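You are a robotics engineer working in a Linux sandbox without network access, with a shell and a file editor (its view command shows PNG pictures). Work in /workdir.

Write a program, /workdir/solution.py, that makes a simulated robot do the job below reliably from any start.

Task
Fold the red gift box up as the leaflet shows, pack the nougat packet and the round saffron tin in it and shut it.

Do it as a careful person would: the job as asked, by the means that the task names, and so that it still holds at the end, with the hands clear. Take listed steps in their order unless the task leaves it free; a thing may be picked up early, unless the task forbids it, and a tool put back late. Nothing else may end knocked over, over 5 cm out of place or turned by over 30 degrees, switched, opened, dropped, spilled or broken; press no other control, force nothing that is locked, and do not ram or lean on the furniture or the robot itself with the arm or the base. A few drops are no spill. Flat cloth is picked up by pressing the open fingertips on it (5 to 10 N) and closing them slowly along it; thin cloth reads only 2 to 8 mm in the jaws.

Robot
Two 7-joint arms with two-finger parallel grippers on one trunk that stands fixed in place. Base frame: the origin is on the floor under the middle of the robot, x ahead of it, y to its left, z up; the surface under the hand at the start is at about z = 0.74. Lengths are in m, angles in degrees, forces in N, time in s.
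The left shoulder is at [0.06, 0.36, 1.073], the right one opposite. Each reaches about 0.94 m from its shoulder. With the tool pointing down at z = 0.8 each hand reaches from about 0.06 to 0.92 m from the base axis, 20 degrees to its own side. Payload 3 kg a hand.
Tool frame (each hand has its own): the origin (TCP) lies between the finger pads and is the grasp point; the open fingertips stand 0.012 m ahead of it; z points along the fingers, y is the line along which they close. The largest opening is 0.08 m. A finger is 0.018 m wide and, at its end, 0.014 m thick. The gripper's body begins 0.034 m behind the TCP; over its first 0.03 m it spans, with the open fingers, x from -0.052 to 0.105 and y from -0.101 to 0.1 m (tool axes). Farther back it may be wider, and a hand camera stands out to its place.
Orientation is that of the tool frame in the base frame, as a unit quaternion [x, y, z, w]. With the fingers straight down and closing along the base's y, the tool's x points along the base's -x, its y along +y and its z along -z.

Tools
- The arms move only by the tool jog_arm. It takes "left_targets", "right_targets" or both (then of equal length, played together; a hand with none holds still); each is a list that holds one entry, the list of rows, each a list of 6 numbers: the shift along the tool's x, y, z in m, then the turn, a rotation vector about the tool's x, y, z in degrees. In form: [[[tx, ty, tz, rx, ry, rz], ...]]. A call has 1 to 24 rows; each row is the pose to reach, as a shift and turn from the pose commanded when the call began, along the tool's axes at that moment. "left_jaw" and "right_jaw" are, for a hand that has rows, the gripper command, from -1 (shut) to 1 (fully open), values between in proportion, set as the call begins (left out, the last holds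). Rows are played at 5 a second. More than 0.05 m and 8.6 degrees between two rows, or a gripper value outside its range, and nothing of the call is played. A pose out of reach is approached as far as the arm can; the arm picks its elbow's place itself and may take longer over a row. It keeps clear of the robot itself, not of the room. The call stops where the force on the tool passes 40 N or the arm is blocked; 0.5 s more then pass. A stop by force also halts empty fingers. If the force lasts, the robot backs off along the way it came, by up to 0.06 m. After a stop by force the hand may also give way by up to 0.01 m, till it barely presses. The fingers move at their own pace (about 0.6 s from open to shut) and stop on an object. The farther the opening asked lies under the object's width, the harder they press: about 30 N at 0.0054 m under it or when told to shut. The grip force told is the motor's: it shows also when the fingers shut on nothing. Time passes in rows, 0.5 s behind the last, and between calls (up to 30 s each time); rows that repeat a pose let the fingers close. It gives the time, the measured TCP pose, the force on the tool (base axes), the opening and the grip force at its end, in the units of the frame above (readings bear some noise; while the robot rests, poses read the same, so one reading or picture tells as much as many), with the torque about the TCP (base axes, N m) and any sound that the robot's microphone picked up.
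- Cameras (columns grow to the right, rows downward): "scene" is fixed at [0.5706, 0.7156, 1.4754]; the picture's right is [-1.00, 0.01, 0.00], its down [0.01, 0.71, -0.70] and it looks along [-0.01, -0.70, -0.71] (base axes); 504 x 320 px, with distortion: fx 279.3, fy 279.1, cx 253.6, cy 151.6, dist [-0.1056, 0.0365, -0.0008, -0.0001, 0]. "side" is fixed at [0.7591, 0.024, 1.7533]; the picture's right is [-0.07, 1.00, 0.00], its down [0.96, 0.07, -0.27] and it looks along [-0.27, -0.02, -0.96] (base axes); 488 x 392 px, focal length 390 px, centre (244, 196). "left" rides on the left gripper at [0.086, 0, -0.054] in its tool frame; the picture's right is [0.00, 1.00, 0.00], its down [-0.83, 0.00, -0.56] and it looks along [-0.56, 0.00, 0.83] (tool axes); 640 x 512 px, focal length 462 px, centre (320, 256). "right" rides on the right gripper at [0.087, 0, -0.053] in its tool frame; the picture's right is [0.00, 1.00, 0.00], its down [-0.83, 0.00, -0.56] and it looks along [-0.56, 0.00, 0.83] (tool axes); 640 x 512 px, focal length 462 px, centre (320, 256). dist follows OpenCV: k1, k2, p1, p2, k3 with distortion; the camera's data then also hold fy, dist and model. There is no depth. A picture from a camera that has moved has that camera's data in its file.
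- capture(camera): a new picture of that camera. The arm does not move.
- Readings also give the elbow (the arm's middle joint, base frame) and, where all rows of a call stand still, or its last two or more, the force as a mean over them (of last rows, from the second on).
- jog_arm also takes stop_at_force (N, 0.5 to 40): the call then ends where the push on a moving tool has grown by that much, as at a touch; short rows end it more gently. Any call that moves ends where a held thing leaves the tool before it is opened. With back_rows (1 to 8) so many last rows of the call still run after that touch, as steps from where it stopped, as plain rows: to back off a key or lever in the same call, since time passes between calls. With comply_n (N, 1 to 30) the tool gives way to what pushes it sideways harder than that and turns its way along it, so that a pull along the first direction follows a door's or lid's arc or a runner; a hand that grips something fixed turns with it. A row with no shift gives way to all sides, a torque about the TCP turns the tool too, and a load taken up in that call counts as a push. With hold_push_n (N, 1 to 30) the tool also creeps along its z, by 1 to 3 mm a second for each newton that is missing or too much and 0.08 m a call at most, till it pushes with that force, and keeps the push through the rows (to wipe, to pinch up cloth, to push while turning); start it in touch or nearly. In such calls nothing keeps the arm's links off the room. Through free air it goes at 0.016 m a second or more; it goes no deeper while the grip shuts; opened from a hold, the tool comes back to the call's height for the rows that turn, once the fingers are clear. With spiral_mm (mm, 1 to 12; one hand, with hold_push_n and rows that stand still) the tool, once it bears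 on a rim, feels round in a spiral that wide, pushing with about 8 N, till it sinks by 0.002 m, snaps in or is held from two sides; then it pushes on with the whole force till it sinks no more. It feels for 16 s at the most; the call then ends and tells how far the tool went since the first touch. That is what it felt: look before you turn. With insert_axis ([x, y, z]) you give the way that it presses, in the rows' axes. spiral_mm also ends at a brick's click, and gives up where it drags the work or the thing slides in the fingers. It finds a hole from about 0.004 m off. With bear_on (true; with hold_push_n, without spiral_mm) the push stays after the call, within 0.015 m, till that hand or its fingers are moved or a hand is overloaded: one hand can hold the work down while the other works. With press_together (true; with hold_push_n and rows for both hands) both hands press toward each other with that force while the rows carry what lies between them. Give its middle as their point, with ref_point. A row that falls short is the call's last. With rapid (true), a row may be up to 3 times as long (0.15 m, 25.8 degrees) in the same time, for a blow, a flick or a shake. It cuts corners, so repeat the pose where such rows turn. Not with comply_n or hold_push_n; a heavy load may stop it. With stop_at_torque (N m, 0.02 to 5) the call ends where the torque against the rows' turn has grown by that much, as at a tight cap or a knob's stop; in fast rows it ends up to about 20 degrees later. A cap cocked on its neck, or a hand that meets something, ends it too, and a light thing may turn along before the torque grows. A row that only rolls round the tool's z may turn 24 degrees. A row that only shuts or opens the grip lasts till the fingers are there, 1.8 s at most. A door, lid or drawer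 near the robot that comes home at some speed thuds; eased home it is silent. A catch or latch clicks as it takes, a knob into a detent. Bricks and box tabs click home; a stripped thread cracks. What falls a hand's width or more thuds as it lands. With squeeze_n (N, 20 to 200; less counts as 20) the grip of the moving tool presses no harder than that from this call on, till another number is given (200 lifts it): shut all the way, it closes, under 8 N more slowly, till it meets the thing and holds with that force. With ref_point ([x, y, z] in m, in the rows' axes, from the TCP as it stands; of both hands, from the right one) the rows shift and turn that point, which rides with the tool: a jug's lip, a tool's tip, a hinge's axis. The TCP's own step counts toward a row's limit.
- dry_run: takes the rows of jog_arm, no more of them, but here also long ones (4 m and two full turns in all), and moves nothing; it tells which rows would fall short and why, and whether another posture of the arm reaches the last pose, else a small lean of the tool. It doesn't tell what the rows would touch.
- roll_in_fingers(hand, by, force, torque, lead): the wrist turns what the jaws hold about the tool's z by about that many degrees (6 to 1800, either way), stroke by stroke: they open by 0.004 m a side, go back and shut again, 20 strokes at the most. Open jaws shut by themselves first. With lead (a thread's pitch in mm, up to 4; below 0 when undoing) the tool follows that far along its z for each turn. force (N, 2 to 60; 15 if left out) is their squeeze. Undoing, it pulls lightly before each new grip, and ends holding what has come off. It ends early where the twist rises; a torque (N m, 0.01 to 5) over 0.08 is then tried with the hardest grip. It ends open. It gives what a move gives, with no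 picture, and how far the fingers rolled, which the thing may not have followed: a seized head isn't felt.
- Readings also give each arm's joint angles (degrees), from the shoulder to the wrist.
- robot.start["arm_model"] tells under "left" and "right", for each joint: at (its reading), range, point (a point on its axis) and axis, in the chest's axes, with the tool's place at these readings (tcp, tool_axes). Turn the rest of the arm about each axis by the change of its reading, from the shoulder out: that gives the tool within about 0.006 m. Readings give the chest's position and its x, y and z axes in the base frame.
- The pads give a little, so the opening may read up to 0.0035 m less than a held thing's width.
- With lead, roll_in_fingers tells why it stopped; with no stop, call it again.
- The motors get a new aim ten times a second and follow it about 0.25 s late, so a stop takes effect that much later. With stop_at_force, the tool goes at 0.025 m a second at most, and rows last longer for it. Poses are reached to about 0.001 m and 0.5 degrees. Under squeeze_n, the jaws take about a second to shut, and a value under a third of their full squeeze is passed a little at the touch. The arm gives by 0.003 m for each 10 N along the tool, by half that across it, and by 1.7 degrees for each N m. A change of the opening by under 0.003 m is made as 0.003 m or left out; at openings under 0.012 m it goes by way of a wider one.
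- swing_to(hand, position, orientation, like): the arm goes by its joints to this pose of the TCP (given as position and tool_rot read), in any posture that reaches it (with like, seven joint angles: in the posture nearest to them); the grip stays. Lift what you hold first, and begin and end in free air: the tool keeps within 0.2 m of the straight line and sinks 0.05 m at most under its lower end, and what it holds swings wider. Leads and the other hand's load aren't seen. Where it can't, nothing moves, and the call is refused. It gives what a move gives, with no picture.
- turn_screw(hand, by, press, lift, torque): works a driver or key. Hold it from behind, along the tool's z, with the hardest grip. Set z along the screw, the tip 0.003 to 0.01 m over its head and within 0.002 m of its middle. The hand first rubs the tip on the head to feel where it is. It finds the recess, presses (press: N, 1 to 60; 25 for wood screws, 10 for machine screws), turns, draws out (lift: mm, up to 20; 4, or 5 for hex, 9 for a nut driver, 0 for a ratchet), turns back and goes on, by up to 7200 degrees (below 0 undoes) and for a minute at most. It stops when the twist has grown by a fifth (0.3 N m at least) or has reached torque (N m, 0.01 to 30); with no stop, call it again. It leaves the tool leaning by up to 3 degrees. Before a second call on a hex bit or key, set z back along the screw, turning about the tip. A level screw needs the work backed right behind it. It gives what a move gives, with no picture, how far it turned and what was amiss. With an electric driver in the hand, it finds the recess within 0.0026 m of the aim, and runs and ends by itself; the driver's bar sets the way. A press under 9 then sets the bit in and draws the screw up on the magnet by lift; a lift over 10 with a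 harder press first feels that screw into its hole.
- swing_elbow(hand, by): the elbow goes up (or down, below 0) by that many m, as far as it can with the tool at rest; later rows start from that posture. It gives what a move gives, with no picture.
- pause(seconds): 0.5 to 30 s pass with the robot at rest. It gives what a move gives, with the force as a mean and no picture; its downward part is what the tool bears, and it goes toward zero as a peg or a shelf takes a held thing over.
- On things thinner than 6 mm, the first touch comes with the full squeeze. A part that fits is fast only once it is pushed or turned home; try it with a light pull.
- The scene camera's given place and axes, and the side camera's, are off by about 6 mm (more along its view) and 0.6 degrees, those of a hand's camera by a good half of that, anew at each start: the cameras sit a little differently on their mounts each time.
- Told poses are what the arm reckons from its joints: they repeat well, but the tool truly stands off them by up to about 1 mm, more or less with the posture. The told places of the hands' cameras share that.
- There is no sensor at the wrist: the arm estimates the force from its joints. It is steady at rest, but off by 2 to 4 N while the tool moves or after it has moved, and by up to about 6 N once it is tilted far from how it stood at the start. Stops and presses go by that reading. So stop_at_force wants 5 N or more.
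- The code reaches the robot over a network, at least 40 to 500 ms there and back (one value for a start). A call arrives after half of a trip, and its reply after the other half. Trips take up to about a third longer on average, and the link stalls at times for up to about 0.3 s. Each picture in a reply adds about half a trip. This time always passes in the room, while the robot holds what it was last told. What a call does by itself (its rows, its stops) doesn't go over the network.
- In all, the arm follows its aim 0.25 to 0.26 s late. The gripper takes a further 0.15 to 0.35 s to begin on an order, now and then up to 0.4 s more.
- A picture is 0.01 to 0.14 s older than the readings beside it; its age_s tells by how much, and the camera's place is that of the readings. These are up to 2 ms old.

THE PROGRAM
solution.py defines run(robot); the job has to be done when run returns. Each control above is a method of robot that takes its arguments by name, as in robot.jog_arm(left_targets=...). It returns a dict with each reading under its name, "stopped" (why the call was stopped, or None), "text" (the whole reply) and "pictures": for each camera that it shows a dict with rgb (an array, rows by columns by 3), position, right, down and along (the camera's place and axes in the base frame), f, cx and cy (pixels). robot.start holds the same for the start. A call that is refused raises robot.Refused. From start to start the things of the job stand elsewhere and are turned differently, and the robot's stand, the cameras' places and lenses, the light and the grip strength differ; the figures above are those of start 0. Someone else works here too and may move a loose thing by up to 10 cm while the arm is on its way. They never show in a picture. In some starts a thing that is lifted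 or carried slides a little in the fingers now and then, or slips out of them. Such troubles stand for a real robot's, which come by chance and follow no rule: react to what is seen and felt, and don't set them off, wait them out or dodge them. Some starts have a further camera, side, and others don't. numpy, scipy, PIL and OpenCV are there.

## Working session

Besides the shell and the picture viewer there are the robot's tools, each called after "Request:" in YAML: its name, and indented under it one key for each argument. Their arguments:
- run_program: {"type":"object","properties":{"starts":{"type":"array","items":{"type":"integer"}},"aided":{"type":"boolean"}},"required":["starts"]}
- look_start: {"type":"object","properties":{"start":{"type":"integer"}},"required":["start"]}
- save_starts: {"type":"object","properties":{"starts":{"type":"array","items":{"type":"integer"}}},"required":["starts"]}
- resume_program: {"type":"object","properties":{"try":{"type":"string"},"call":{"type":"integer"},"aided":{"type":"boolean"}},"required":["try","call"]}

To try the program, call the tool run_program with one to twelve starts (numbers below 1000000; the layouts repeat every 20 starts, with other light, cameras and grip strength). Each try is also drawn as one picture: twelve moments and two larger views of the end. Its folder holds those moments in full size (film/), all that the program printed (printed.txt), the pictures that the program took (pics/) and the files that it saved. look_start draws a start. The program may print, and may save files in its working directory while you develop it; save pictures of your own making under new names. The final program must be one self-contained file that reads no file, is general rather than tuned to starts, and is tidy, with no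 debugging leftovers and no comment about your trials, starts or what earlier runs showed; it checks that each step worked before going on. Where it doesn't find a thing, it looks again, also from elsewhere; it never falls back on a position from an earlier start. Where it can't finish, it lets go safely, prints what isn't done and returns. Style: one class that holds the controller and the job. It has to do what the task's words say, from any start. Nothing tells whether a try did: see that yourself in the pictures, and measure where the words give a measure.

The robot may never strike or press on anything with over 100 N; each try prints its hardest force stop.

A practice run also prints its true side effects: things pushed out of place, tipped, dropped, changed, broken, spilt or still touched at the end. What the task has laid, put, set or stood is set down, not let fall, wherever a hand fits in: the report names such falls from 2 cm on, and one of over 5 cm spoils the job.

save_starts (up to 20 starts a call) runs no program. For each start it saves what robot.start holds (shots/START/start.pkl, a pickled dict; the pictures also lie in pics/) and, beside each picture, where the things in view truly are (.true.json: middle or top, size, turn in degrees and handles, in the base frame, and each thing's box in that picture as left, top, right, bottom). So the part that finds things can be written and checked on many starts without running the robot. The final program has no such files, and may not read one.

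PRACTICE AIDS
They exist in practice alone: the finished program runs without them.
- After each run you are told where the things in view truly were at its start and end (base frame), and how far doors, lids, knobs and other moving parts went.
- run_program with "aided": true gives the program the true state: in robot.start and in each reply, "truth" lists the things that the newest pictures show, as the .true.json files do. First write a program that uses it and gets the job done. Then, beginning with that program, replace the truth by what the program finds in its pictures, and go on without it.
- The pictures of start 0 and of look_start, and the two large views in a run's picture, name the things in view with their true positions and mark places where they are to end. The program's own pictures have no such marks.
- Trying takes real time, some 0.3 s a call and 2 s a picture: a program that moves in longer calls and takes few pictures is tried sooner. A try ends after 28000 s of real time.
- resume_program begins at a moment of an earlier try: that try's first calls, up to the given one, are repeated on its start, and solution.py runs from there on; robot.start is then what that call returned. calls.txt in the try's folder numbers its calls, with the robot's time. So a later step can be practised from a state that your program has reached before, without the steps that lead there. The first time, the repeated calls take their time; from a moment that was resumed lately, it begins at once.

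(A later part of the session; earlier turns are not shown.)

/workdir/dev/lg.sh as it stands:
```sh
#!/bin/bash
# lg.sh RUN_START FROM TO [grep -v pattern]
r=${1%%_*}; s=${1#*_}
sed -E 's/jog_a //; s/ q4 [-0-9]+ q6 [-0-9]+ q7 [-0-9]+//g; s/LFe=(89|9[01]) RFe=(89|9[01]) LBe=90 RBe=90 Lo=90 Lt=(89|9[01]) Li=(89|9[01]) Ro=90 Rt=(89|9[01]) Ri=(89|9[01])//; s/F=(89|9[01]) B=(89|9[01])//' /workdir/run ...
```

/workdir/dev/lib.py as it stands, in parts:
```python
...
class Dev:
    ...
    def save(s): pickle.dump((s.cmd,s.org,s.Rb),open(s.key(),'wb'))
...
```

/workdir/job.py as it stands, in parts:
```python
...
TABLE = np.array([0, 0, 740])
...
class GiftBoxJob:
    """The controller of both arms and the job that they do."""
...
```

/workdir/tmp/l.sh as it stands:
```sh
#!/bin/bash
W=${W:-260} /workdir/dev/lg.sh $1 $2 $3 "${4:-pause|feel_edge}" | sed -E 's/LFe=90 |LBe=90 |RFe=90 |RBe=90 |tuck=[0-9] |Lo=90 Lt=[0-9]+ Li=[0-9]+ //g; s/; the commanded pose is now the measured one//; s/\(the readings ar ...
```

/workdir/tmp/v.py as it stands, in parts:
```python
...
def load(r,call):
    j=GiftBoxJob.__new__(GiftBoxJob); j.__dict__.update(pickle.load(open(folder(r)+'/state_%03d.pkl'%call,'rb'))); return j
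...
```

Request:
run_program:
  starts: [307]
  aided: true

```text
start 307: the program ran to its end; ended at 905 s after 486 calls; force stops 1, the hardest at 40 N; side effects: none; picture: runs/119_start307/film.png
truly, at the start (base frame, m): red gift box middle [0.511, 0.16, 0.741], turned -30.0 degrees; nougat packet middle [0.658, -0.121, 0.759], turned -120.0 degrees; red gift box inside top [0.513, 0.164, 0.742], turned -30.0 degrees; round saffron tin middle [0.571, -0.079, 0.758], turned -108.0 degrees; red gift box left back ear middle [0.46, 0.288, 0.741], turned to 0.0 degrees (shut 90.0, open 0.0); red gift box left outer wall middle [0.41, 0.219, 0.741], turned to -0.0 degrees (shut 90.0, open 0.0); red gift box left lid wing middle [0.511, 0.361, 0.741], turned to 0.0 degrees (shut 90.0, open 0.0); red gift box left wall top middle [0.381, 0.235, 0.741], turned to -0.0 degrees (shut 90.0, open 0.0); red gift box back wall middle [0.554, 0.236, 0.741], turned to -0.0 degrees (shut 90.0, open 0.0); red gift box left inner wall middle [0.352, 0.252, 0.741], turned to -0.0 degrees (shut 90.0, open 0.0); red gift box lid middle [0.597, 0.31, 0.741], turned to 0.0 degrees (shut 90.0, open 0.0); red gift box left front ear middle [0.375, 0.14, 0.741], turned to -0.0 degrees (shut 90.0, open 0.0); gift board middle [0.618, -0.102, 0.744], turned -116.0 degrees; red gift box tuck flap middle [0.639, 0.381, 0.741], turned to -0.0 degrees (shut 90.0, open 0.0); red gift box front wall middle [0.468, 0.085, 0.741], turned to 0.0 degrees (shut 90.0, open 0.0); red gift box right back ear middle [0.647, 0.18, 0.741], turned to 0.0 degrees (shut 90.0, open 0.0)
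truly, at the end (base frame, m): red gift box middle [0.482, 0.216, 0.741], turned -93.0 degrees; nougat packet middle [0.488, 0.246, 0.752], turned 177.0 degrees; red gift box inside top [0.486, 0.216, 0.742], turned -93.0 degrees; round saffron tin middle [0.478, 0.188, 0.751], turned -106.0 degrees; red gift box left wall top middle [0.487, 0.3, 0.803], turned to 95.9 degrees (shut 90.0, open 0.0); red gift box right wall top middle [0.477, 0.132, 0.803], turned to 93.7 degrees (shut 90.0, open 0.0); red gift box left lid wing middle [0.486, 0.292, 0.778], turned to 92.5 degrees (shut 90.0, open 0.0); red gift box left front ear middle [0.455, 0.301, 0.771], turned to 89.5 degrees (shut 90.0, open 0.0); red gift box left outer wall middle [0.487, 0.302, 0.772], turned to 89.6 degrees (shut 90.0, open 0.0); red gift box left inner wall middle [0.486, 0.297, 0.772], turned to 83.4 degrees (shut 90.0, open 0.0); red gift box lid middle [0.482, 0.216, 0.801], turned to 91.2 degrees (shut 90.0, open 0.0); red gift box right front ear middle [0.446, 0.134, 0.771], turned to 89.5 degrees (shut 90.0, open 0.0); red gift box left back ear middle [0.517, 0.298, 0.77], turned to 89.5 degrees (shut 90.0, open 0.0); red gift box right lid wing middle [0.478, 0.14, 0.778], turned to 92.6 degrees (shut 90.0, open 0.0); red gift box right outer wall middle [0.477, 0.13, 0.772], turned to 89.6 degrees (shut 90.0, open 0.0); red gift box right inner wall middle [0.477, 0.135, 0.772], turned to 85.6 degrees (shut 90.0, open 0.0)
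truly, parts that move: red gift box left back ear turns from 90 (shut) to 0 (open) degrees: 0 at the start, -23.2 to 156.9 on the way, 89.5 at the end; red gift box left outer wall turns from 90 (shut) to 0 (open) degrees: -0 at the start, -0.6 to 90.4 on the way, 89.6 at the end; red gift box left lid wing turns from 90 (shut) to 0 (open) degrees: 0 at the start, 0 to 159.9 on the way, 92.5 at the end; red gift box left wall top turns from 90 (shut) to 0 (open) degrees: -0 at the start, -0.4 to 96.8 on the way, 95.9 at the end; red gift box back wall turns from 90 (shut) to 0 (open) degrees: -0 at the start, -0 to 150.2 on the way, 90.9 at the end; red gift box left inner wall turns from 90 (shut) to 0 (open) degrees: -0 at the start, -0 to 140.3 on the way, 83.4 at the end; red gift box lid turns from 90 (shut) to 0 (open) degrees: 0 at the start, -24.7 to 91.5 on the way, 91.2 at the end; red gift box left front ear turns from 90 (shut) to 0 (open) degrees: -0 at the start, -14.8 to 164.4 on the way, 89.5 at the end
STOP 299 ['click_tabs:932', 'fold_side_wall:964', 'insist:327'] stopped in row 3 (right hand): the force on the tool passed its limit at 40 N (the reading
Looking again: the nougat packet is no longer where it was
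STOP 351 ['set_down:1095', 'make_room:1108', 'pack:1117'] stopped in row 2 (right hand): the force on the tool changed by as much as was asked; the 
== 486 t905 end [+1 -1 +0] F=89 B=91 lid=91 tuck=88 LFe=90 RFe=90 LBe=90 RBe=90 Lo=90 Lt=96 Li=83 Ro=90 Rt=94 Ri=86 Lw=92 Rw=93 nou[-29   3  12] rou[29 -4 11]
```

```bash
cd /workdir; cp job.py solution.py; W=200 tmp/l.sh 119_307 118 200 "pause" | sed -E 's/tuck=[0-9]+ //' | cut -c1-170 | head -90
```

```text
#119 refit:447 left
#120 refit:447 right fit 41 [464.2 242.8 -41.5] [-1 +1 -0] F=8
#121 take_tuck:799 l p[-15 227 42] F[1 0 0] w34 [-1 +1 -0] F=86 tuck=71
#122 take_tuck:801 l p[-15 227 42] F[0 3 -1] w2 [-2 +0 -0] F=86 tuck=90
#123 raise_back_wall:808 l p[-15 -38 184] F[0 -1 2] w2 [-2 +0 -0] F=86 B=117 lid=10 tuck=-37
#124 raise_back_wall:808 l p[-15 63 212] F[-1 0 4] w2 [-1 +1 -0] F=86 B=86 lid=4
#125 raise_back_wall:808 l p[-15 78 212] F[-1 -2 4] w2 [-1 +1 -0] F=86 B=80 lid=4 tuck=5
#126 raise_back_wall:811 l p[-15 77 275] F[0 -2 -2] w40 [-1 +1 -0] F=86 B=68 tuck=4
#127 crease_back_wall:820 l p[10 102 56] F[-1 0 -3] w30 [-1 +1 -0] F=86 B=75 tuck=3
#128 crease_back_wall:822 l p[10 26 40] F[-5 4 10] w30 [-1 +1 -0] F=86 B=147 LBe=-7 RBe=-7
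#130 crease_back_wall:824 l p[-1 192 281] F[-1 -2 -2] w30 [-1 +1 -0] F=86 B=90 LBe=-23 RBe=-10
#132 bare:458 left shows card 0.00 mat 0.98 edge 0.14
#133 crease_back_wall:828 l p[-30 -100 282] F[0 1 -2] w30
#134 swing set_elbow:298 l p[-30 -99 281] F[0 -1 -3] w30
#135 turn_for_ears:836 l p[-30 -62 51] F[0 -2 -1] w40
#136 turn_for_ears:837 l p[-30 -56 52] F[1 0 0] w40
#137 turn_for_ears:838 l p[-30 -56 52] F[0 2 -3] w2 [-1 +1 -0] LBe=-10 RBe=-10
#138 stop_pressing:672 r p[200 -3 120] F[-2 2 0] w76 [-1 -1 -0] LBe=-10 RBe=-10
#139 slide:701 l p[-14 63 52] F[0 -1 -1] w2 r p[190 -56 120] F[0 2 0] w76 [+45 +84 -43] F=90 B=88 LBe=-10 RBe=-10
#140 hold_panel:653 r p[173 -1 23] F[0 -1 1] w76 [-1 -1 +0 tilt1] F=89 B=88 LBe=-10 RBe=-10
#141 press:305 r p[173 0 16] F[0 -2 12] w76 [-1 -1 +0] F=90 B=88 LBe=-10 RBe=-10
#142 press:305 r p[173 0 16] F[2 -5 20] w76
#143 turn_for_ears:844 l p[-30 -80 112] F[-1 -1 -1] w40 [-1 -1 +0] F=69 B=88 LBe=-10 RBe=-10
#144 fold_front_ear:858 l p[-140 -105 104] F[1 -3 -2] w0
#146 refit:447 left
#147 refit:447 right fit 47 [554.4 276.2 -84.5] [+0 -0 -0] F=6
#148 fold_front_ear:860 l p[-139 -87 24] F[0 -2 -1] w0 [+0 -0 -0] F=69 B=88 LBe=-10 RBe=-10
#149 fold_front_ear:861 l p[-58 -38 35] F[-1 1 -2] w0 [+0 +3 -0] F=74 B=88 LFe=164 LBe=-10 RBe=-10
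#151 fold_front_ear:863 l p[-119 -37 111] F[1 0 -3] w0 [+0 +3 -0] F=74 B=88 LFe=96 LBe=-10 RBe=-10
#152 ear_stands:886 l p[-151 -71 122] F[0 0 -3] w0
#154 refit:447 left
#155 refit:447 right fit 48 [557.4 275.5 -85.2] [-1 -0 +0] F=7 shows card 0.90 mat 0.00 edge 1.00
#156 fold_back_ear:877 l p[-136 48 42] F[-1 0 -2] w50 [-1 -0 +0 tilt2] F=74 B=88 LFe=96 LBe=-10 RBe=-10
#157 fold_back_ear:879 l p[-23 34 38] F[-1 -2 -2] w50 [-1 -0 +0] F=74 B=74 LFe=96 LBe=157 RBe=-10
#159 fold_back_ear:881 l p[-82 8 112] F[-1 -2 0] w50 [-1 -0 +0] F=74 B=74 LFe=96 LBe=92 RBe=-10
#160 ear_stands:886 l p[-151 -70 122] F[0 -1 1] w20
#162 refit:447 left
#163 refit:447 right fit 47 [557. 276.1 -85. ] [+0 +0 +0] F=7 shows card 0.84 mat 0.03 edge 1.00
#164 stop_pressing:672 r p[205 -2 121] F[-1 -1 -1] w76 [-0 -1 +0] F=74 B=74 LFe=96 LBe=92 RBe=-10
#165 swing set_elbow:298 l p[-150 -69 122] F[-1 -2 -1] w0
#166 hold_panel:653 l p[-173 0 23] F[-2 0 -3] w76
#167 press:305 l p[-173 0 16] F[-1 -4 10] w76
#168 press:305 l p[-173 0 16] F[-1 -7 20] w76
#169 swing set_elbow:298 r p[204 -2 121] F[-1 0 0] w76
#170 fold_front_ear:858 r p[140 -105 104] F[-1 1 0] w0
#172 refit:447 left
#173 refit:447 right fit 48 [556. 275.7 -84.9] [-0 +0 -0] F=7
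#174 fold_front_ear:860 r p[139 -87 23] F[0 0 1] w0 [-0 +0 -0] F=74 B=74 LFe=96 LBe=92 RBe=-10
#175 fold_front_ear:861 r p[59 -38 35] F[-1 2 -1] w0 [-0 +0 -0] F=72 B=74 LFe=95 RFe=161 LBe=91 RBe=-10
#177 fold_front_ear:863 r p[119 -37 110] F[0 1 -1] w0 [-0 +0 -0] F=72 B=74 LFe=95 RFe=93 LBe=91 RBe=-10
#178 ear_stands:886 r p[150 -70 122] F[-1 1 1] w0
#180 refit:447 left
#181 refit:447 right fit 42 [556. 276.3 -85. ] [+0 -0 +0] F=7 shows card 0.91 mat 0.00 edge 1.00
#182 swing set_elbow:298 r p[150 -69 122] F[-1 1 0] w0 [+0 -0 +0] F=72 B=74 LFe=95 RFe=93 LBe=91 RBe=-10
#183 fold_back_ear:877 r p[136 48 41] F[0 1 0] w50 [+0 -0 +0] F=72 B=77 LFe=95 RFe=93 LBe=91 RBe=-6
#184 fold_back_ear:879 r p[23 34 37] F[0 0 1] w50 [+0 -0 +0] F=73 B=76 LFe=95 RFe=93 LBe=91 RBe=156
#186 fold_back_ear:881 r p[82 9 111] F[-2 0 -1] w50 [+0 -0 +0] F=73 B=75 LFe=95 RFe=93 LBe=91 RBe=91
#187 ear_stands:886 r p[150 -70 121] F[-2 0 1] w0
#189 refit:447 left
#190 refit:447 right fit 42 [556. 276.1 -85.1] [+0 +0 +0] F=7 shows card 0.84 mat 0.04 edge 1.00
#191 stop_pressing:672 l p[-203 1 122] F[1 -1 0] w76 [+0 +0 +0] F=73 B=75 LFe=95 RFe=93 LBe=91 RBe=91
#192 hold_panel:653 r p[174 0 22] F[-1 0 0] w76
#193 press:305 r p[173 1 16] F[0 -1 11] w76
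#194 press:305 r p[173 1 16] F[3 -4 21] w76
#195 swing set_elbow:298 l p[-203 1 122] F[1 -3 -3] w76
#196 straighten_walls:906 l p[-150 -70 122] F[-1 -1 -2] w0
#198 refit:447 left
#199 refit:447 right fit 47 [555.9 275.8 -85.2] [-0 +0 +0] F=7
#200 straighten_walls:908 l p[-40 -116 50] F[-1 -2 -4] w0 [-0 +0 +0] F=73 B=75 LFe=95 RFe=93 LBe=91 RBe=91
```

```bash
cd /workdir; cat > tmp/trk.py <<'E'
import sys,glob,json,pickle; sys.path.insert(0,'/workdir')
from job import *
from PIL import Image
np.set_printoptions(precision=1,suppress=True)
j=GiftBoxJob.__new__(GiftBoxJob); j.mount_error=pickle.load(open(sorted(glob.glob('runs/119_start307/state_*.pkl'))[-1],'rb'))['mount_error']
pics=sorted([p for p in glob.glob('runs/118_start307/pics/*.png') if '/000_' not in p],key=lambda p:int(p.split('/')[-1].split('_')[0]))
caps=[l.split() for l in open('runs/118_start307/calls.txt') if 'capture' in l]
for c,p in list(zip(caps,pics))[-22:]:
    pic=json.load(open(p[:-4]+'.json')); print(c[0],c[1],p.split('/')[-1],np.array(pic['position'])*1000-TABLE)
E
python tmp/trk.py; sed -n '130,176p' runs/118_start307/calls.txt | tr '\n' ';'; ls runs/118_start307/film
```

```text
68 94.5 081_right.png [451.9  65.1 215.2]
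86 121.3 103_right.png [475.7  91.  110.7]
98 154.9 118_left.png [587.8 536.8 165.9]
99 155.2 119_right.png [663.9  60.7  33.6]
113 178.3 135_left.png [550.9 495.1 113. ]
117 184.2 140_left.png [590.  537.8 165.7]
118 184.5 141_right.png [665.5  61.6  33.6]
130 229.2 156_left.png [583.1 481.3 319. ]
144 260.3 172_left.png [344.  410.6 141.5]
145 260.6 173_right.png [579.3   3.4  32.9]
152 280.3 182_left.png [384.5 413.  176. ]
153 280.6 183_right.png [580.    2.7  32.9]
160 304.0 191_left.png [389.1 413.5 176. ]
161 304.3 192_right.png [580.1   2.9  32.9]
170 321.5 202_left.png [536.3 550.2  33.1]
171 321.8 203_right.png [371.7 107.5 140.2]
178 341.4 211_left.png [537.7 553.8  33.8]
179 341.8 212_right.png [413.4 114.2 174.7]
183 346.6 216_left.png [537.7 553.7  33.8]
184 346.9 217_right.png [380.9 106.9 139.6]
191 365.8 225_left.png [537.7 553.4  33.7]
192 366.1 226_right.png [418.1 138.7 174.9]
130 229.2 s capture;131 232.3 s jog_arm;132 233.9 s swing_elbow;133 236.2 s jog_arm;134 238.1 s jog_arm;135 241.5 s jog_arm;136 243.5 s jog_arm;137 247.4 s jog_arm;138 249.0 s jog_arm;139 251.3 s jog_arm;140 252.6 s jog_arm;141 255.6 s jog_arm;142 258.7 s jog_arm;143 260.1 s pause;144 260.3 s capture;145 260.6 s capture;146 262.3 s jog_arm;147 267.8 s jog_arm;148 272.5 s pause;149 276.8 s jog_arm;150 278.7 s jog_arm;151 280.1 s pause;152 280.3 s capture;153 280.6 s capture;154 285.4 s jog_arm;155 290.7 s jog_arm;156 296.4 s pause;157 300.9 s jog_arm;158 302.4 s jog_arm;159 303.8 s pause;160 304.0 s capture;161 304.3 s capture;162 306.4 s jog_arm;163 308.0 s swing_elbow;164 311.9 s jog_arm;165 314.1 s jog_arm;166 315.5 s jog_arm;167 317.0 s swing_elbow;168 319.9 s jog_arm;169 321.3 s pause;170 321.5 s capture;171 321.8 s capture;172 323.5 s jog_arm;173 329.0 s jog_arm;174 333.7 s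 pause;175 338.0 s jog_arm;176 339.9 s jog_arm;00_0s.png
01_17s.png
02_45s.png
03_61s.png
04_88s.png
05_105s.png
06_138s.png
07_170s.png
08_223s.png
09_262s.png
10_334s.png
11_388s.png
```

```bash
cd /workdir; cmp job.py solution.py && echo same; wc -l solution.py; ls runs | tail -30; ls runs/118_start307 | head; cat runs/118_start307/printed.txt | tail -30
```

```text
same
1335 solution.py
115_start212
115_start214
115_start216
115_start219
115_start221
115_start226
115_start242
115_start4
116_start216
117_start308
117_start309
117_start310
117_start311
117_start312
117_start313
117_start314
117_start315
117_start316
117_start317
117_start318
117_start319
118_start300
118_start301
118_start302
118_start303
118_start304
118_start305
118_start306
118_start307
119_start307
calls.txt
film
film.png
pics
printed.txt
solution.py
Stopped: a pose is out of reach. Not done: fold in the ears; fold and lock the left wall; fold and lock the right wall; pack the nougat packet; pack the saffron tin; fold the wings of the lid; shut the lid.
```

```bash
cd /workdir; cat src/f_walls.py
```

```text
    # ---- Front and back wall, ears ----

    def feel_edge(self, hand, finger, outward, expected):
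        """Slides a fingertip over the mat to a flap's edge; returns its distance and the mat's z."""
        self.go(hand, finger(expected + 12, 5))
        low = self.feel_mat(hand, finger(expected + 12, 0))
        self.go(hand, finger(expected + 12, low), finger(expected + 7, low), step=2)
        free = self.force(hand) @ outward
        for distance in np.arange(expected + 6, expected - 8, -1):
            self.go(hand, finger(distance, low))
            push = self.force(hand) @ outward - free
            if push > 4.5:
                return distance + push / 3, low
        return expected, low

    def lift_edge(self, hand, rotation, hinge, outward, length, top=90, lean=0):
        """Raises a flat flap by its free edge, with the back of a finger.

        A first push on the edge bends the crease a little; the second gets well under the edge.
        """
        hinge, outward = at_height(hinge, 0), at_height(outward, 0)
        axis = np.cross((0, 0, 1), outward)
        back = -np.sign(rotation[:, 1] @ outward)

        def finger(distance, z, up=0, tilt=0):
            return self.pose(hinge + distance * outward + (0, 0, z), turned(axis, tilt - 1.5) @ rotation,
                             (0, back * (THICK + 0.26 * up), TIP - up))

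        def bitten(angle):
            c, s = cos_sin(angle)
            return finger((radius + np.interp(angle, (25, 50), (0, 1.5))) * c, 1.5 + radius * s, 6,
                          np.interp(angle, (25, 65), (0, lean)))

        for overlap in (3.5, 5, 2.5, 6.5, 4):
            felt, low = self.feel_edge(hand, finger, outward, length)
            hinge += (felt - length) * outward
            radius = length - overlap
            arc = [cos_sin(angle) for angle in (0, 2, 5, 9, 14, 20, 26, 32) + (38,) * 13]
            with suppress(Stopped):
                self.go(hand, finger(radius + 0.5, low),
                        *[finger(radius * c, low + radius * s) for c, s in arc], jolts=0)
                self.go(hand, finger(length + 6, low + radius * 0.55), finger(length + 8, low + 4),
                        finger(length + 7, low + 0.5), step=8)
                radius = length - 2.5
                self.go(hand, finger(length + 2, low + 0.5),
                        bitten(np.degrees(np.arcsin((low + 5) / radius))), step=2)
                self.go(hand, *[bitten(a) for a in (9, 13, 19, 26, 33, *range(40, top + 1, 10))], step=12)
                beneath = grid(range(30, 49, 6), range(-36, 37, 12), 0) @ np.array([outward, axis, DOWN])
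                if self.bare(hand, hinge * np.abs(outward) + beneath):
                    return
            self.go(hand, finger(length + 12, 65))
        raise Trouble("a flap does not come up from the table")

    def fold_front_wall(self):
        """Raises the front wall and creases it far over, so that it springs back to upright."""
        def pushing(angle, radius=44, swivel=1, rise=0):
            c, s = cos_sin(angle)
            rotation = about_x(15) @ fingers_down(-90 * swivel)
            return self.touching((27, -57 - radius * c, 1 + radius * s + rise), rotation, (0, 1, 0))

        self.lift_edge(RIGHT, fingers_down(0), (27, -56), (0, -1), 60, top=70, lean=12)
        self.go(RIGHT, *[pushing(68, 49, share) for share in np.linspace(0, 1, 10)],
                *[pushing(angle) for angle in range(80, 151, 10)])
        self.wait(9)
        self.go(RIGHT, *[pushing(angle) for angle in (130, 110, 90)], pushing(70, 50),
                pushing(60, 70), pushing(60, 70, rise=50))

    def raise_back_wall(self):
        """Takes the tuck flap and leads the lid over the box, which draws the back wall up."""
        rotation = fingers_down(180)

        def tips(y, z):
            return self.pose((-15, y, z), rotation)

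        def leading(wall, lid):
            (c1, s1), (c2, s2) = cos_sin(wall), cos_sin(wall + lid)
            taut = np.interp(wall, (0, 40), (110, 112.5))
            return self.pose((-15, 56 + 62 * c1 + taut * c2, 1 + 62 * s1 + taut * s2),
                             about_x(np.clip(wall - 120, 0, 20)) @ rotation, (0, 0, TIP + 26))

        def sight(limit):
            self.go(LEFT, tips(303, 100), jaw=0)
            self.refit(BLANK_EDGES[(BLANK_EDGES[:, 1] > -55) & (BLANK_EDGES[:, 1] < limit)])

        def take_tuck():
            sight(290)
            self.lift_edge(LEFT, rotation, (-15, 228), (0, 1), 53)
            self.go(LEFT, tips(275, 40), tips(298, 30), tips(298, 62), step=12)
            sight(224)
            self.go(LEFT, tips(262, 62), tips(262, 28), tips(250, 28), tips(238, 30), tips(226, 30),
                    jaw=34, step=10)
            self.set_jaw(LEFT, 0, rows=4, squeeze_n=20)

        self.go(LEFT, self.pose((0, 50, 60), fingers_down(90, 20)), tips(303, 100), jaw=0)
        self.set_elbow(LEFT)
        self.hold_panel(RIGHT)
        self.insist(LEFT, take_tuck, partial(self.holds_card, LEFT),
                    "the tuck flap is not between the fingers")
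        self.go(LEFT, *[leading(0, lid) for lid in (5, 15, 25)],
                *[leading(wall, 20) for wall in (*range(10, 131, 10), *[135] * 8, *range(130, 69, -10))],
                step=25)
        self.go(LEFT, *[self.aim[LEFT]] * 3, self.shifted(LEFT, (0, 0, 65)), jaw=40)

    def crease_back_wall(self):
        """Pushes the back wall far over from behind, so that it springs back to upright."""
        def pushing(angle, gap=0, rise=0):
            c, s = cos_sin(angle)
            rotation = fingers_down(90, np.interp(angle, (80, 125), (38, 15)))
            return self.touching((10, 57 + 54 * c + gap, 1 + 54 * s + rise), rotation, (0, -1, 0))

        self.go(LEFT, self.pose((0, 190, 260), fingers_down(135, 10)), pushing(75, 100, 120),
                pushing(75, 60), pushing(75, 15), jaw=30)
        self.go(LEFT, *[pushing(angle) for angle in (*range(80, 141, 10), 151)], step=10)
        self.wait(9)
        self.go(LEFT, *[pushing(angle) for angle in range(140, 79, -10)], pushing(75, 60),
                pushing(75, 100, 120), self.pose((0, 190, 270), fingers_down(135, 10)))
        if not self.bare(LEFT, grid(range(-40, 41, 10), range(110, 171, 10), 0)):
            raise Trouble("the back wall does not stay up")
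        self.go(LEFT, self.pose((-30, -100, 270), fingers_down(180)))

    def turn_for_ears(self):
        """The left hand slides the box by its front wall to where the ears are within reach."""
        def tips(y, z, frame=None):
            return self.pose((-30, y, z), fingers_down(180), frame=frame)

        self.set_elbow(LEFT)
        self.go(LEFT, tips(-100, 90), tips(-64, 90), tips(-62, 40), jaw=40)
        self.go(LEFT, tips(-57, 40), step=3)
        self.set_jaw(LEFT, 0, rows=4, squeeze_n=20)
        if not self.holds_card(LEFT):
            raise Trouble("the front wall is not between the fingers")
        self.stop_pressing(RIGHT)
        self.slide(self.clear_of_leaflet(FOR_EARS, AROUND_EARS), lambda place: tips(-57, 40.5, place))
        self.hold_panel(RIGHT)
        self.go(LEFT, *[tips(-57, 40)] * 3, tips(-77, 42), tips(-95, 42), tips(-85, 50),
                tips(-80, 100), jaw=40)

    def fold_front_ear(self, hand):
        def pushing(angle, gap=0, rise=0):
            slant = np.interp(angle, (55, 105), (1, 0))
            z = np.interp(angle, (0, 30, 60), (17, 18, 22)) + rise
            radius, off = np.interp(angle, (90, 135), (39, 41)), 1 + gap
            c, s = cos_sin(angle)
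            return self.pose((hand * (83.5 + radius * c + off * s), -60 + radius * s - off * c, z),
                             fingers_down(-90, 9 * slant, -15 * slant * hand),
                             (-HALF_FINGER * np.clip((90 - angle) / 15, -1, 1), hand * THICK, TIP))

        self.set_elbow(hand)
        self.go(hand, pushing(0, 32, 80), jaw=0)
        self.refit()
        self.go(hand, pushing(0, 32), pushing(0, 14))
        self.go(hand, *[pushing(angle) for angle in range(0, 166, 15)], step=10)
        self.wait(4)
        self.go(hand, *[pushing(angle) for angle in (150, 135, 120, *range(110, 69, -5))],
                pushing(70, 5, 80), step=15)

    def fold_back_ear(self, hand):
        """The inner face of the rear finger hooks the ear from behind, below the lid's wing."""
        def hooking(angle, out=0, gap=0, rise=0):
            c, s = cos_sin(angle)
            radius, off = np.interp(angle, (0, 30, 90, 110), (45, 42, 42, 38)) + out, 1 + gap
            rotation = mirrored(hand, -min(angle, 90), np.interp(angle, (10, 30, 70), (38, 28, 12)))
            return self.pose((hand * (83.5 + radius * c + off * s), 59.5 - radius * s + off * c,
                              np.interp(angle, (10, 30), (32, 28)) + rise), rotation,
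                             (-9 * np.clip((angle - 90) / 20, 0, 1), -hand * 25, TIP))

        self.set_elbow(hand)
        self.go(hand, self.pose((hand * 190, -50, 95), mirrored(hand, 0, 15)), hooking(0, 45, 26, 40),
                hooking(0, 35, 26), hooking(0, 0, 26), hooking(0, 0, 12), jaw=50)
        self.go(hand, *[hooking(angle) for angle in (*range(0, 151, 15), 160)], step=10)
        self.wait(5)
        self.go(hand, *[hooking(angle) for angle in (140, 120, 110, *range(100, 69, -5))],
                hooking(70, 3, 5, 72), step=12)

    def ear_stands(self, hand, end):
        """Whether an ear's pale cut edge runs along the side of the base, from its front or back end."""
        self.go(hand, self.pose((hand * 150, -70, 110), fingers_down(-90)), jaw=0)
        across = grid(hand * np.arange(66, 94, 0.5), end * np.arange(32, 47, 2), 55)
        card, mat = self.shows(self.refit()[hand], across)
        return (1 - card - mat).max(axis=0).mean() > 0.6

    def fold_ears(self, hand):
        """One hand folds both ears of its side while the other presses on its panel."""
        for fold, end in ((self.fold_front_ear, -1), (self.fold_back_ear, 1)):
            self.insist(hand, partial(fold, hand), partial(self.ear_stands, hand, end),
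                        "an ear does not stay folded in")
        self.stop_pressing(-hand)
        self.set_elbow(hand)
        self.hold_panel(hand)

    def straighten_walls(self):
        """Pushes the front and the back wall upright again, as the ears have levered them out."""
        def tips(y, z, face=1):
            return self.pose((-40, y, z), fingers_down(-90), (-HALF_FINGER * face, 0, TIP))

        self.set_elbow(LEFT)
        self.go(LEFT, self.pose((-150, -70, 110), fingers_down(-90)), jaw=0)
        self.refit()
        self.go(LEFT, tips(-105, 100), tips(-105, 38))
        self.go(LEFT, tips(-91, 38), tips(-59, 38), step=6)
        self.go(LEFT, tips(-72, 38), step=1.5)
        self.go(LEFT, tips(-90, 100), tips(-70, 260), tips(185, 260, -1), tips(185, 180, -1))
        self.go(LEFT, tips(130, 185, -1), tips(100, 195, -1), tips(30, 195, -1), step=12)
        self.go(LEFT, tips(90, 195, -1), step=5)
        self.go(LEFT, tips(100, 260, -1), self.pose((-230, -20, 260), fingers_down(-90)),
                self.pose((-230, -20, 130), fingers_down(-90)))
```

```bash
cd /workdir; python - <<'E'
from PIL import Image
import glob
names=['202_left','203_right','211_left','212_right','216_left','217_right','225_left','226_right']
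ims=[]
for n in names:
    p=glob.glob('runs/118_start307/pics/%s.png'%n)
    print(n,p)
    ims.append(Image.open(p[0]).convert('RGB').resize((480,384)))
W=Image.new('RGB',(480*4,384*2))
for i,im in enumerate(ims):
    W.paste(im,((i//2)*480,(i%2)*384))
W.save('tmp/v307.png')
E
```

```text
202_left ['runs/118_start307/pics/202_left.png']
203_right ['runs/118_start307/pics/203_right.png']
211_left ['runs/118_start307/pics/211_left.png']
212_right ['runs/118_start307/pics/212_right.png']
216_left ['runs/118_start307/pics/216_left.png']
217_right ['runs/118_start307/pics/217_right.png']
225_left ['runs/118_start307/pics/225_left.png']
226_right ['runs/118_start307/pics/226_right.png']
```

View /workdir/tmp/v307.png

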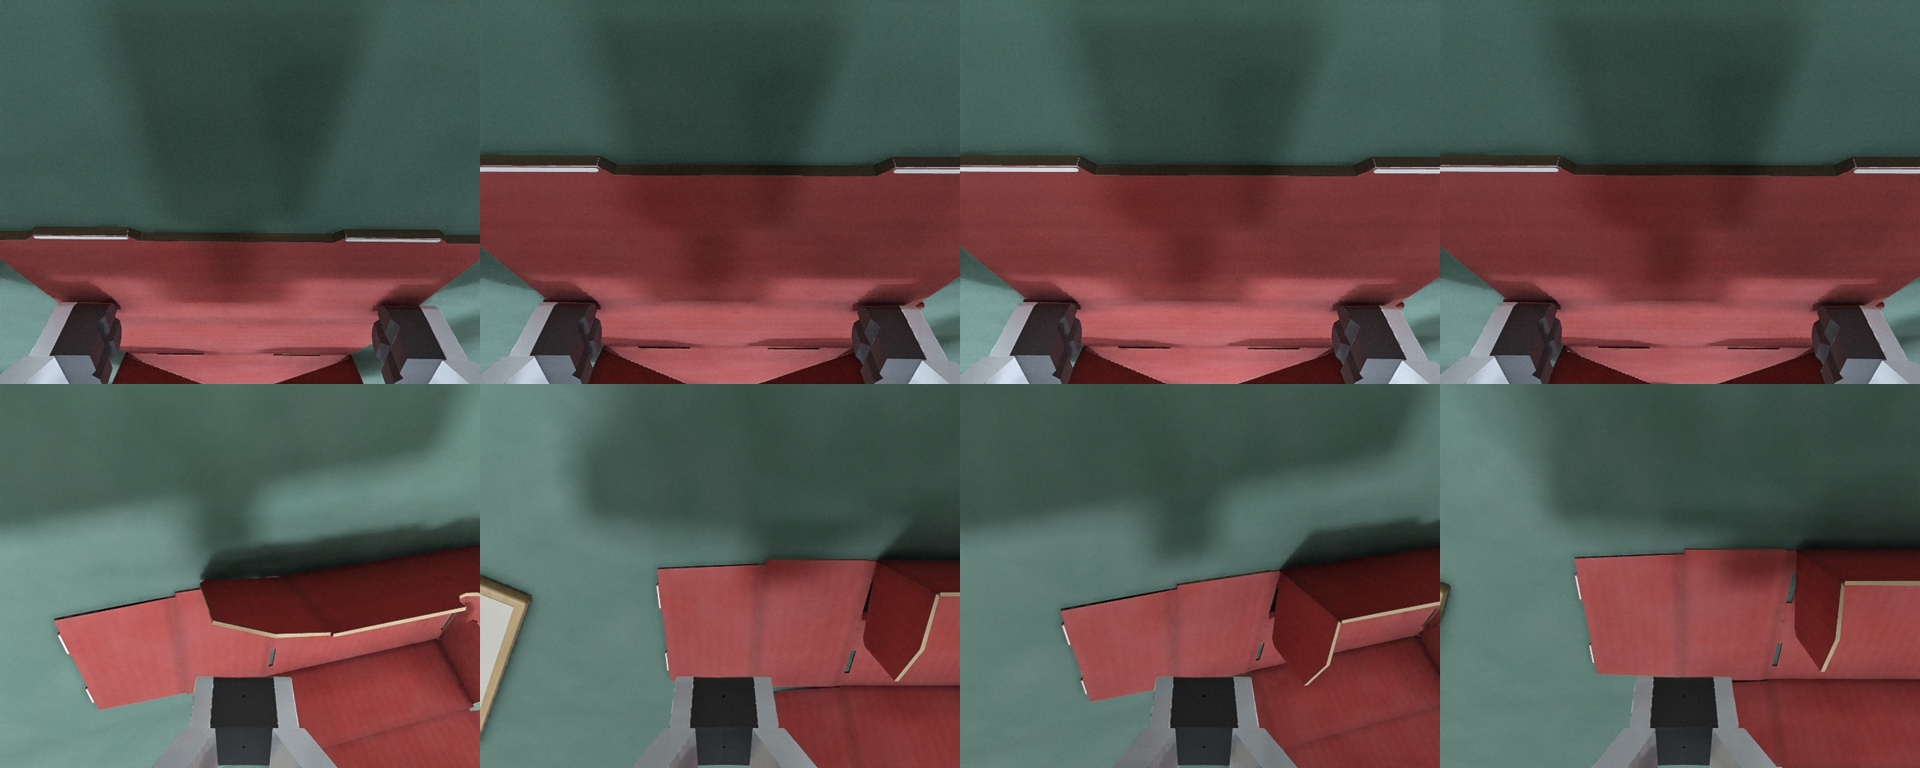

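```bash
cd /workdir; grep -n "" runs/118_start307/calls.txt | sed -n 160,205p | cut -c1-220; cat src/e_hold.py
```

```text
160:160 304.0 s capture
161:161 304.3 s capture
162:162 306.4 s jog_arm
163:163 308.0 s swing_elbow
164:164 311.9 s jog_arm
165:165 314.1 s jog_arm
166:166 315.5 s jog_arm
167:167 317.0 s swing_elbow
168:168 319.9 s jog_arm
169:169 321.3 s pause
170:170 321.5 s capture
171:171 321.8 s capture
172:172 323.5 s jog_arm
173:173 329.0 s jog_arm
174:174 333.7 s pause
175:175 338.0 s jog_arm
176:176 339.9 s jog_arm
177:177 341.3 s pause
178:178 341.4 s capture
179:179 341.8 s capture
180:180 343.7 s swing_elbow
181:181 345.1 s jog_arm
182:182 346.4 s pause
183:183 346.6 s capture
184:184 346.9 s capture
185:185 348.6 s jog_arm
186:186 354.1 s jog_arm
187:187 358.8 s pause
188:188 363.1 s jog_arm
189:189 364.2 s jog_arm
190:190 365.6 s pause
191:191 365.8 s capture
192:192 366.1 s capture
193:193 370.8 s jog_arm
194:194 376.1 s jog_arm
195:195 379.5 s jog_arm
196:196 382.2 s jog_arm
197:197 385.0 s jog_arm
198:198 387.5 s jog_arm
    # ---- Holding and sliding the box ----

    def hold_base(self):
        """The left hand presses on the base, out of the front wall's way."""
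        rotation = fingers_down(90, 24)

        def over(z):
            return self.touching((0, 46, z), rotation, DOWN)

        self.go(LEFT, self.pose((0, 45, 110), rotation), over(8), jaw=60)
        self.press(LEFT, over, 21)

    def hold_panel(self, hand):
        """A hand presses on the flat side panel of its side."""
        rotation = mirrored(hand, 0, 22)

        def over(z):
            return self.touching((hand * 178, 0, z), rotation, DOWN)

        self.go(hand, self.pose((hand * 190, -10, 110), rotation), over(8), jaw=76)
        self.press(hand, over, 22)

    def hold_rim(self, hand):
        """A hand presses on the top of its side wall, leaning out of the wing's way."""
        rotation = mirrored(hand, 0, 55)

        def over(z):
            return self.touching((hand * x, -30, 63.5 + z), rotation, DOWN)

        self.go(hand, self.pose((hand * 140, -30, 130), rotation), jaw=30)
        for x in (83, 86, 80):
            self.go(hand, over(10))
            self.press(hand, over, 18)
            if self.measured(hand)[0][2] > over(-3.5)[0][2]:
                return
        raise Trouble("the hand finds no hold on a side wall")

    def stop_pressing(self, hand):
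        self.go(hand, *[self.shifted(hand, (hand * x, 0, z))
                        for x, z in ((0, 11), (0, 11), (25, 18), (30, 115))])

    def at_front_wall(self, hand, y=-57, z=50, x=45, frame=None):
        return self.pose((hand * x, y, z), mirrored(hand, 0, 22), (0, 0, 0), frame)

    def holds_card(self, hand):
        return 0.9 < self.opening(hand) < 4.5

    def pinch_front(self, hand):
        """A hand takes the front wall between its fingers, which also sets that wall upright."""
        self.go(hand, self.at_front_wall(hand, -70, 130, 170), self.at_front_wall(hand, -66, 100),
                self.at_front_wall(hand, -64, 50), jaw=40)
        self.go(hand, *[self.at_front_wall(hand)] * 2, jaw=16, step=3)
        self.set_jaw(hand, 8, rows=2)
        self.set_jaw(hand, 0, squeeze_n=30)
        self.go(hand, self.at_front_wall(hand, z=48), step=1)
        if not self.holds_card(hand):
            raise Trouble("the front wall is not between the fingers")

    def release_front(self, hand):
        self.go(hand, *[self.at_front_wall(hand)] * 4, self.at_front_wall(hand, -60, 100),
                self.at_front_wall(hand, -70, 130, 170), jaw=28)

    def slide(self, goal, grip):
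        """The left hand, posed by grip in each frame, slides the box; the right keeps beside it."""
        start = np.array(self.box)
        places = [start + share * (goal - start) for share in np.linspace(0, 1, 9)[1:]]
        beside, rotation = to_frame(start, self.aim[RIGHT][0]), about_z(-start[2]) @ self.aim[RIGHT][1]
        self.move({LEFT: [grip(place) for place in places],
                   RIGHT: [self.pose(beside, rotation, (0, 0, 0), place) for place in places]},
                  step=10, turn=4)
        self.box = goal

    def slide_by_front(self, goal):
        self.slide(goal, lambda place: self.at_front_wall(LEFT, frame=place))
        self.go(LEFT, self.at_front_wall(LEFT, z=48))
```

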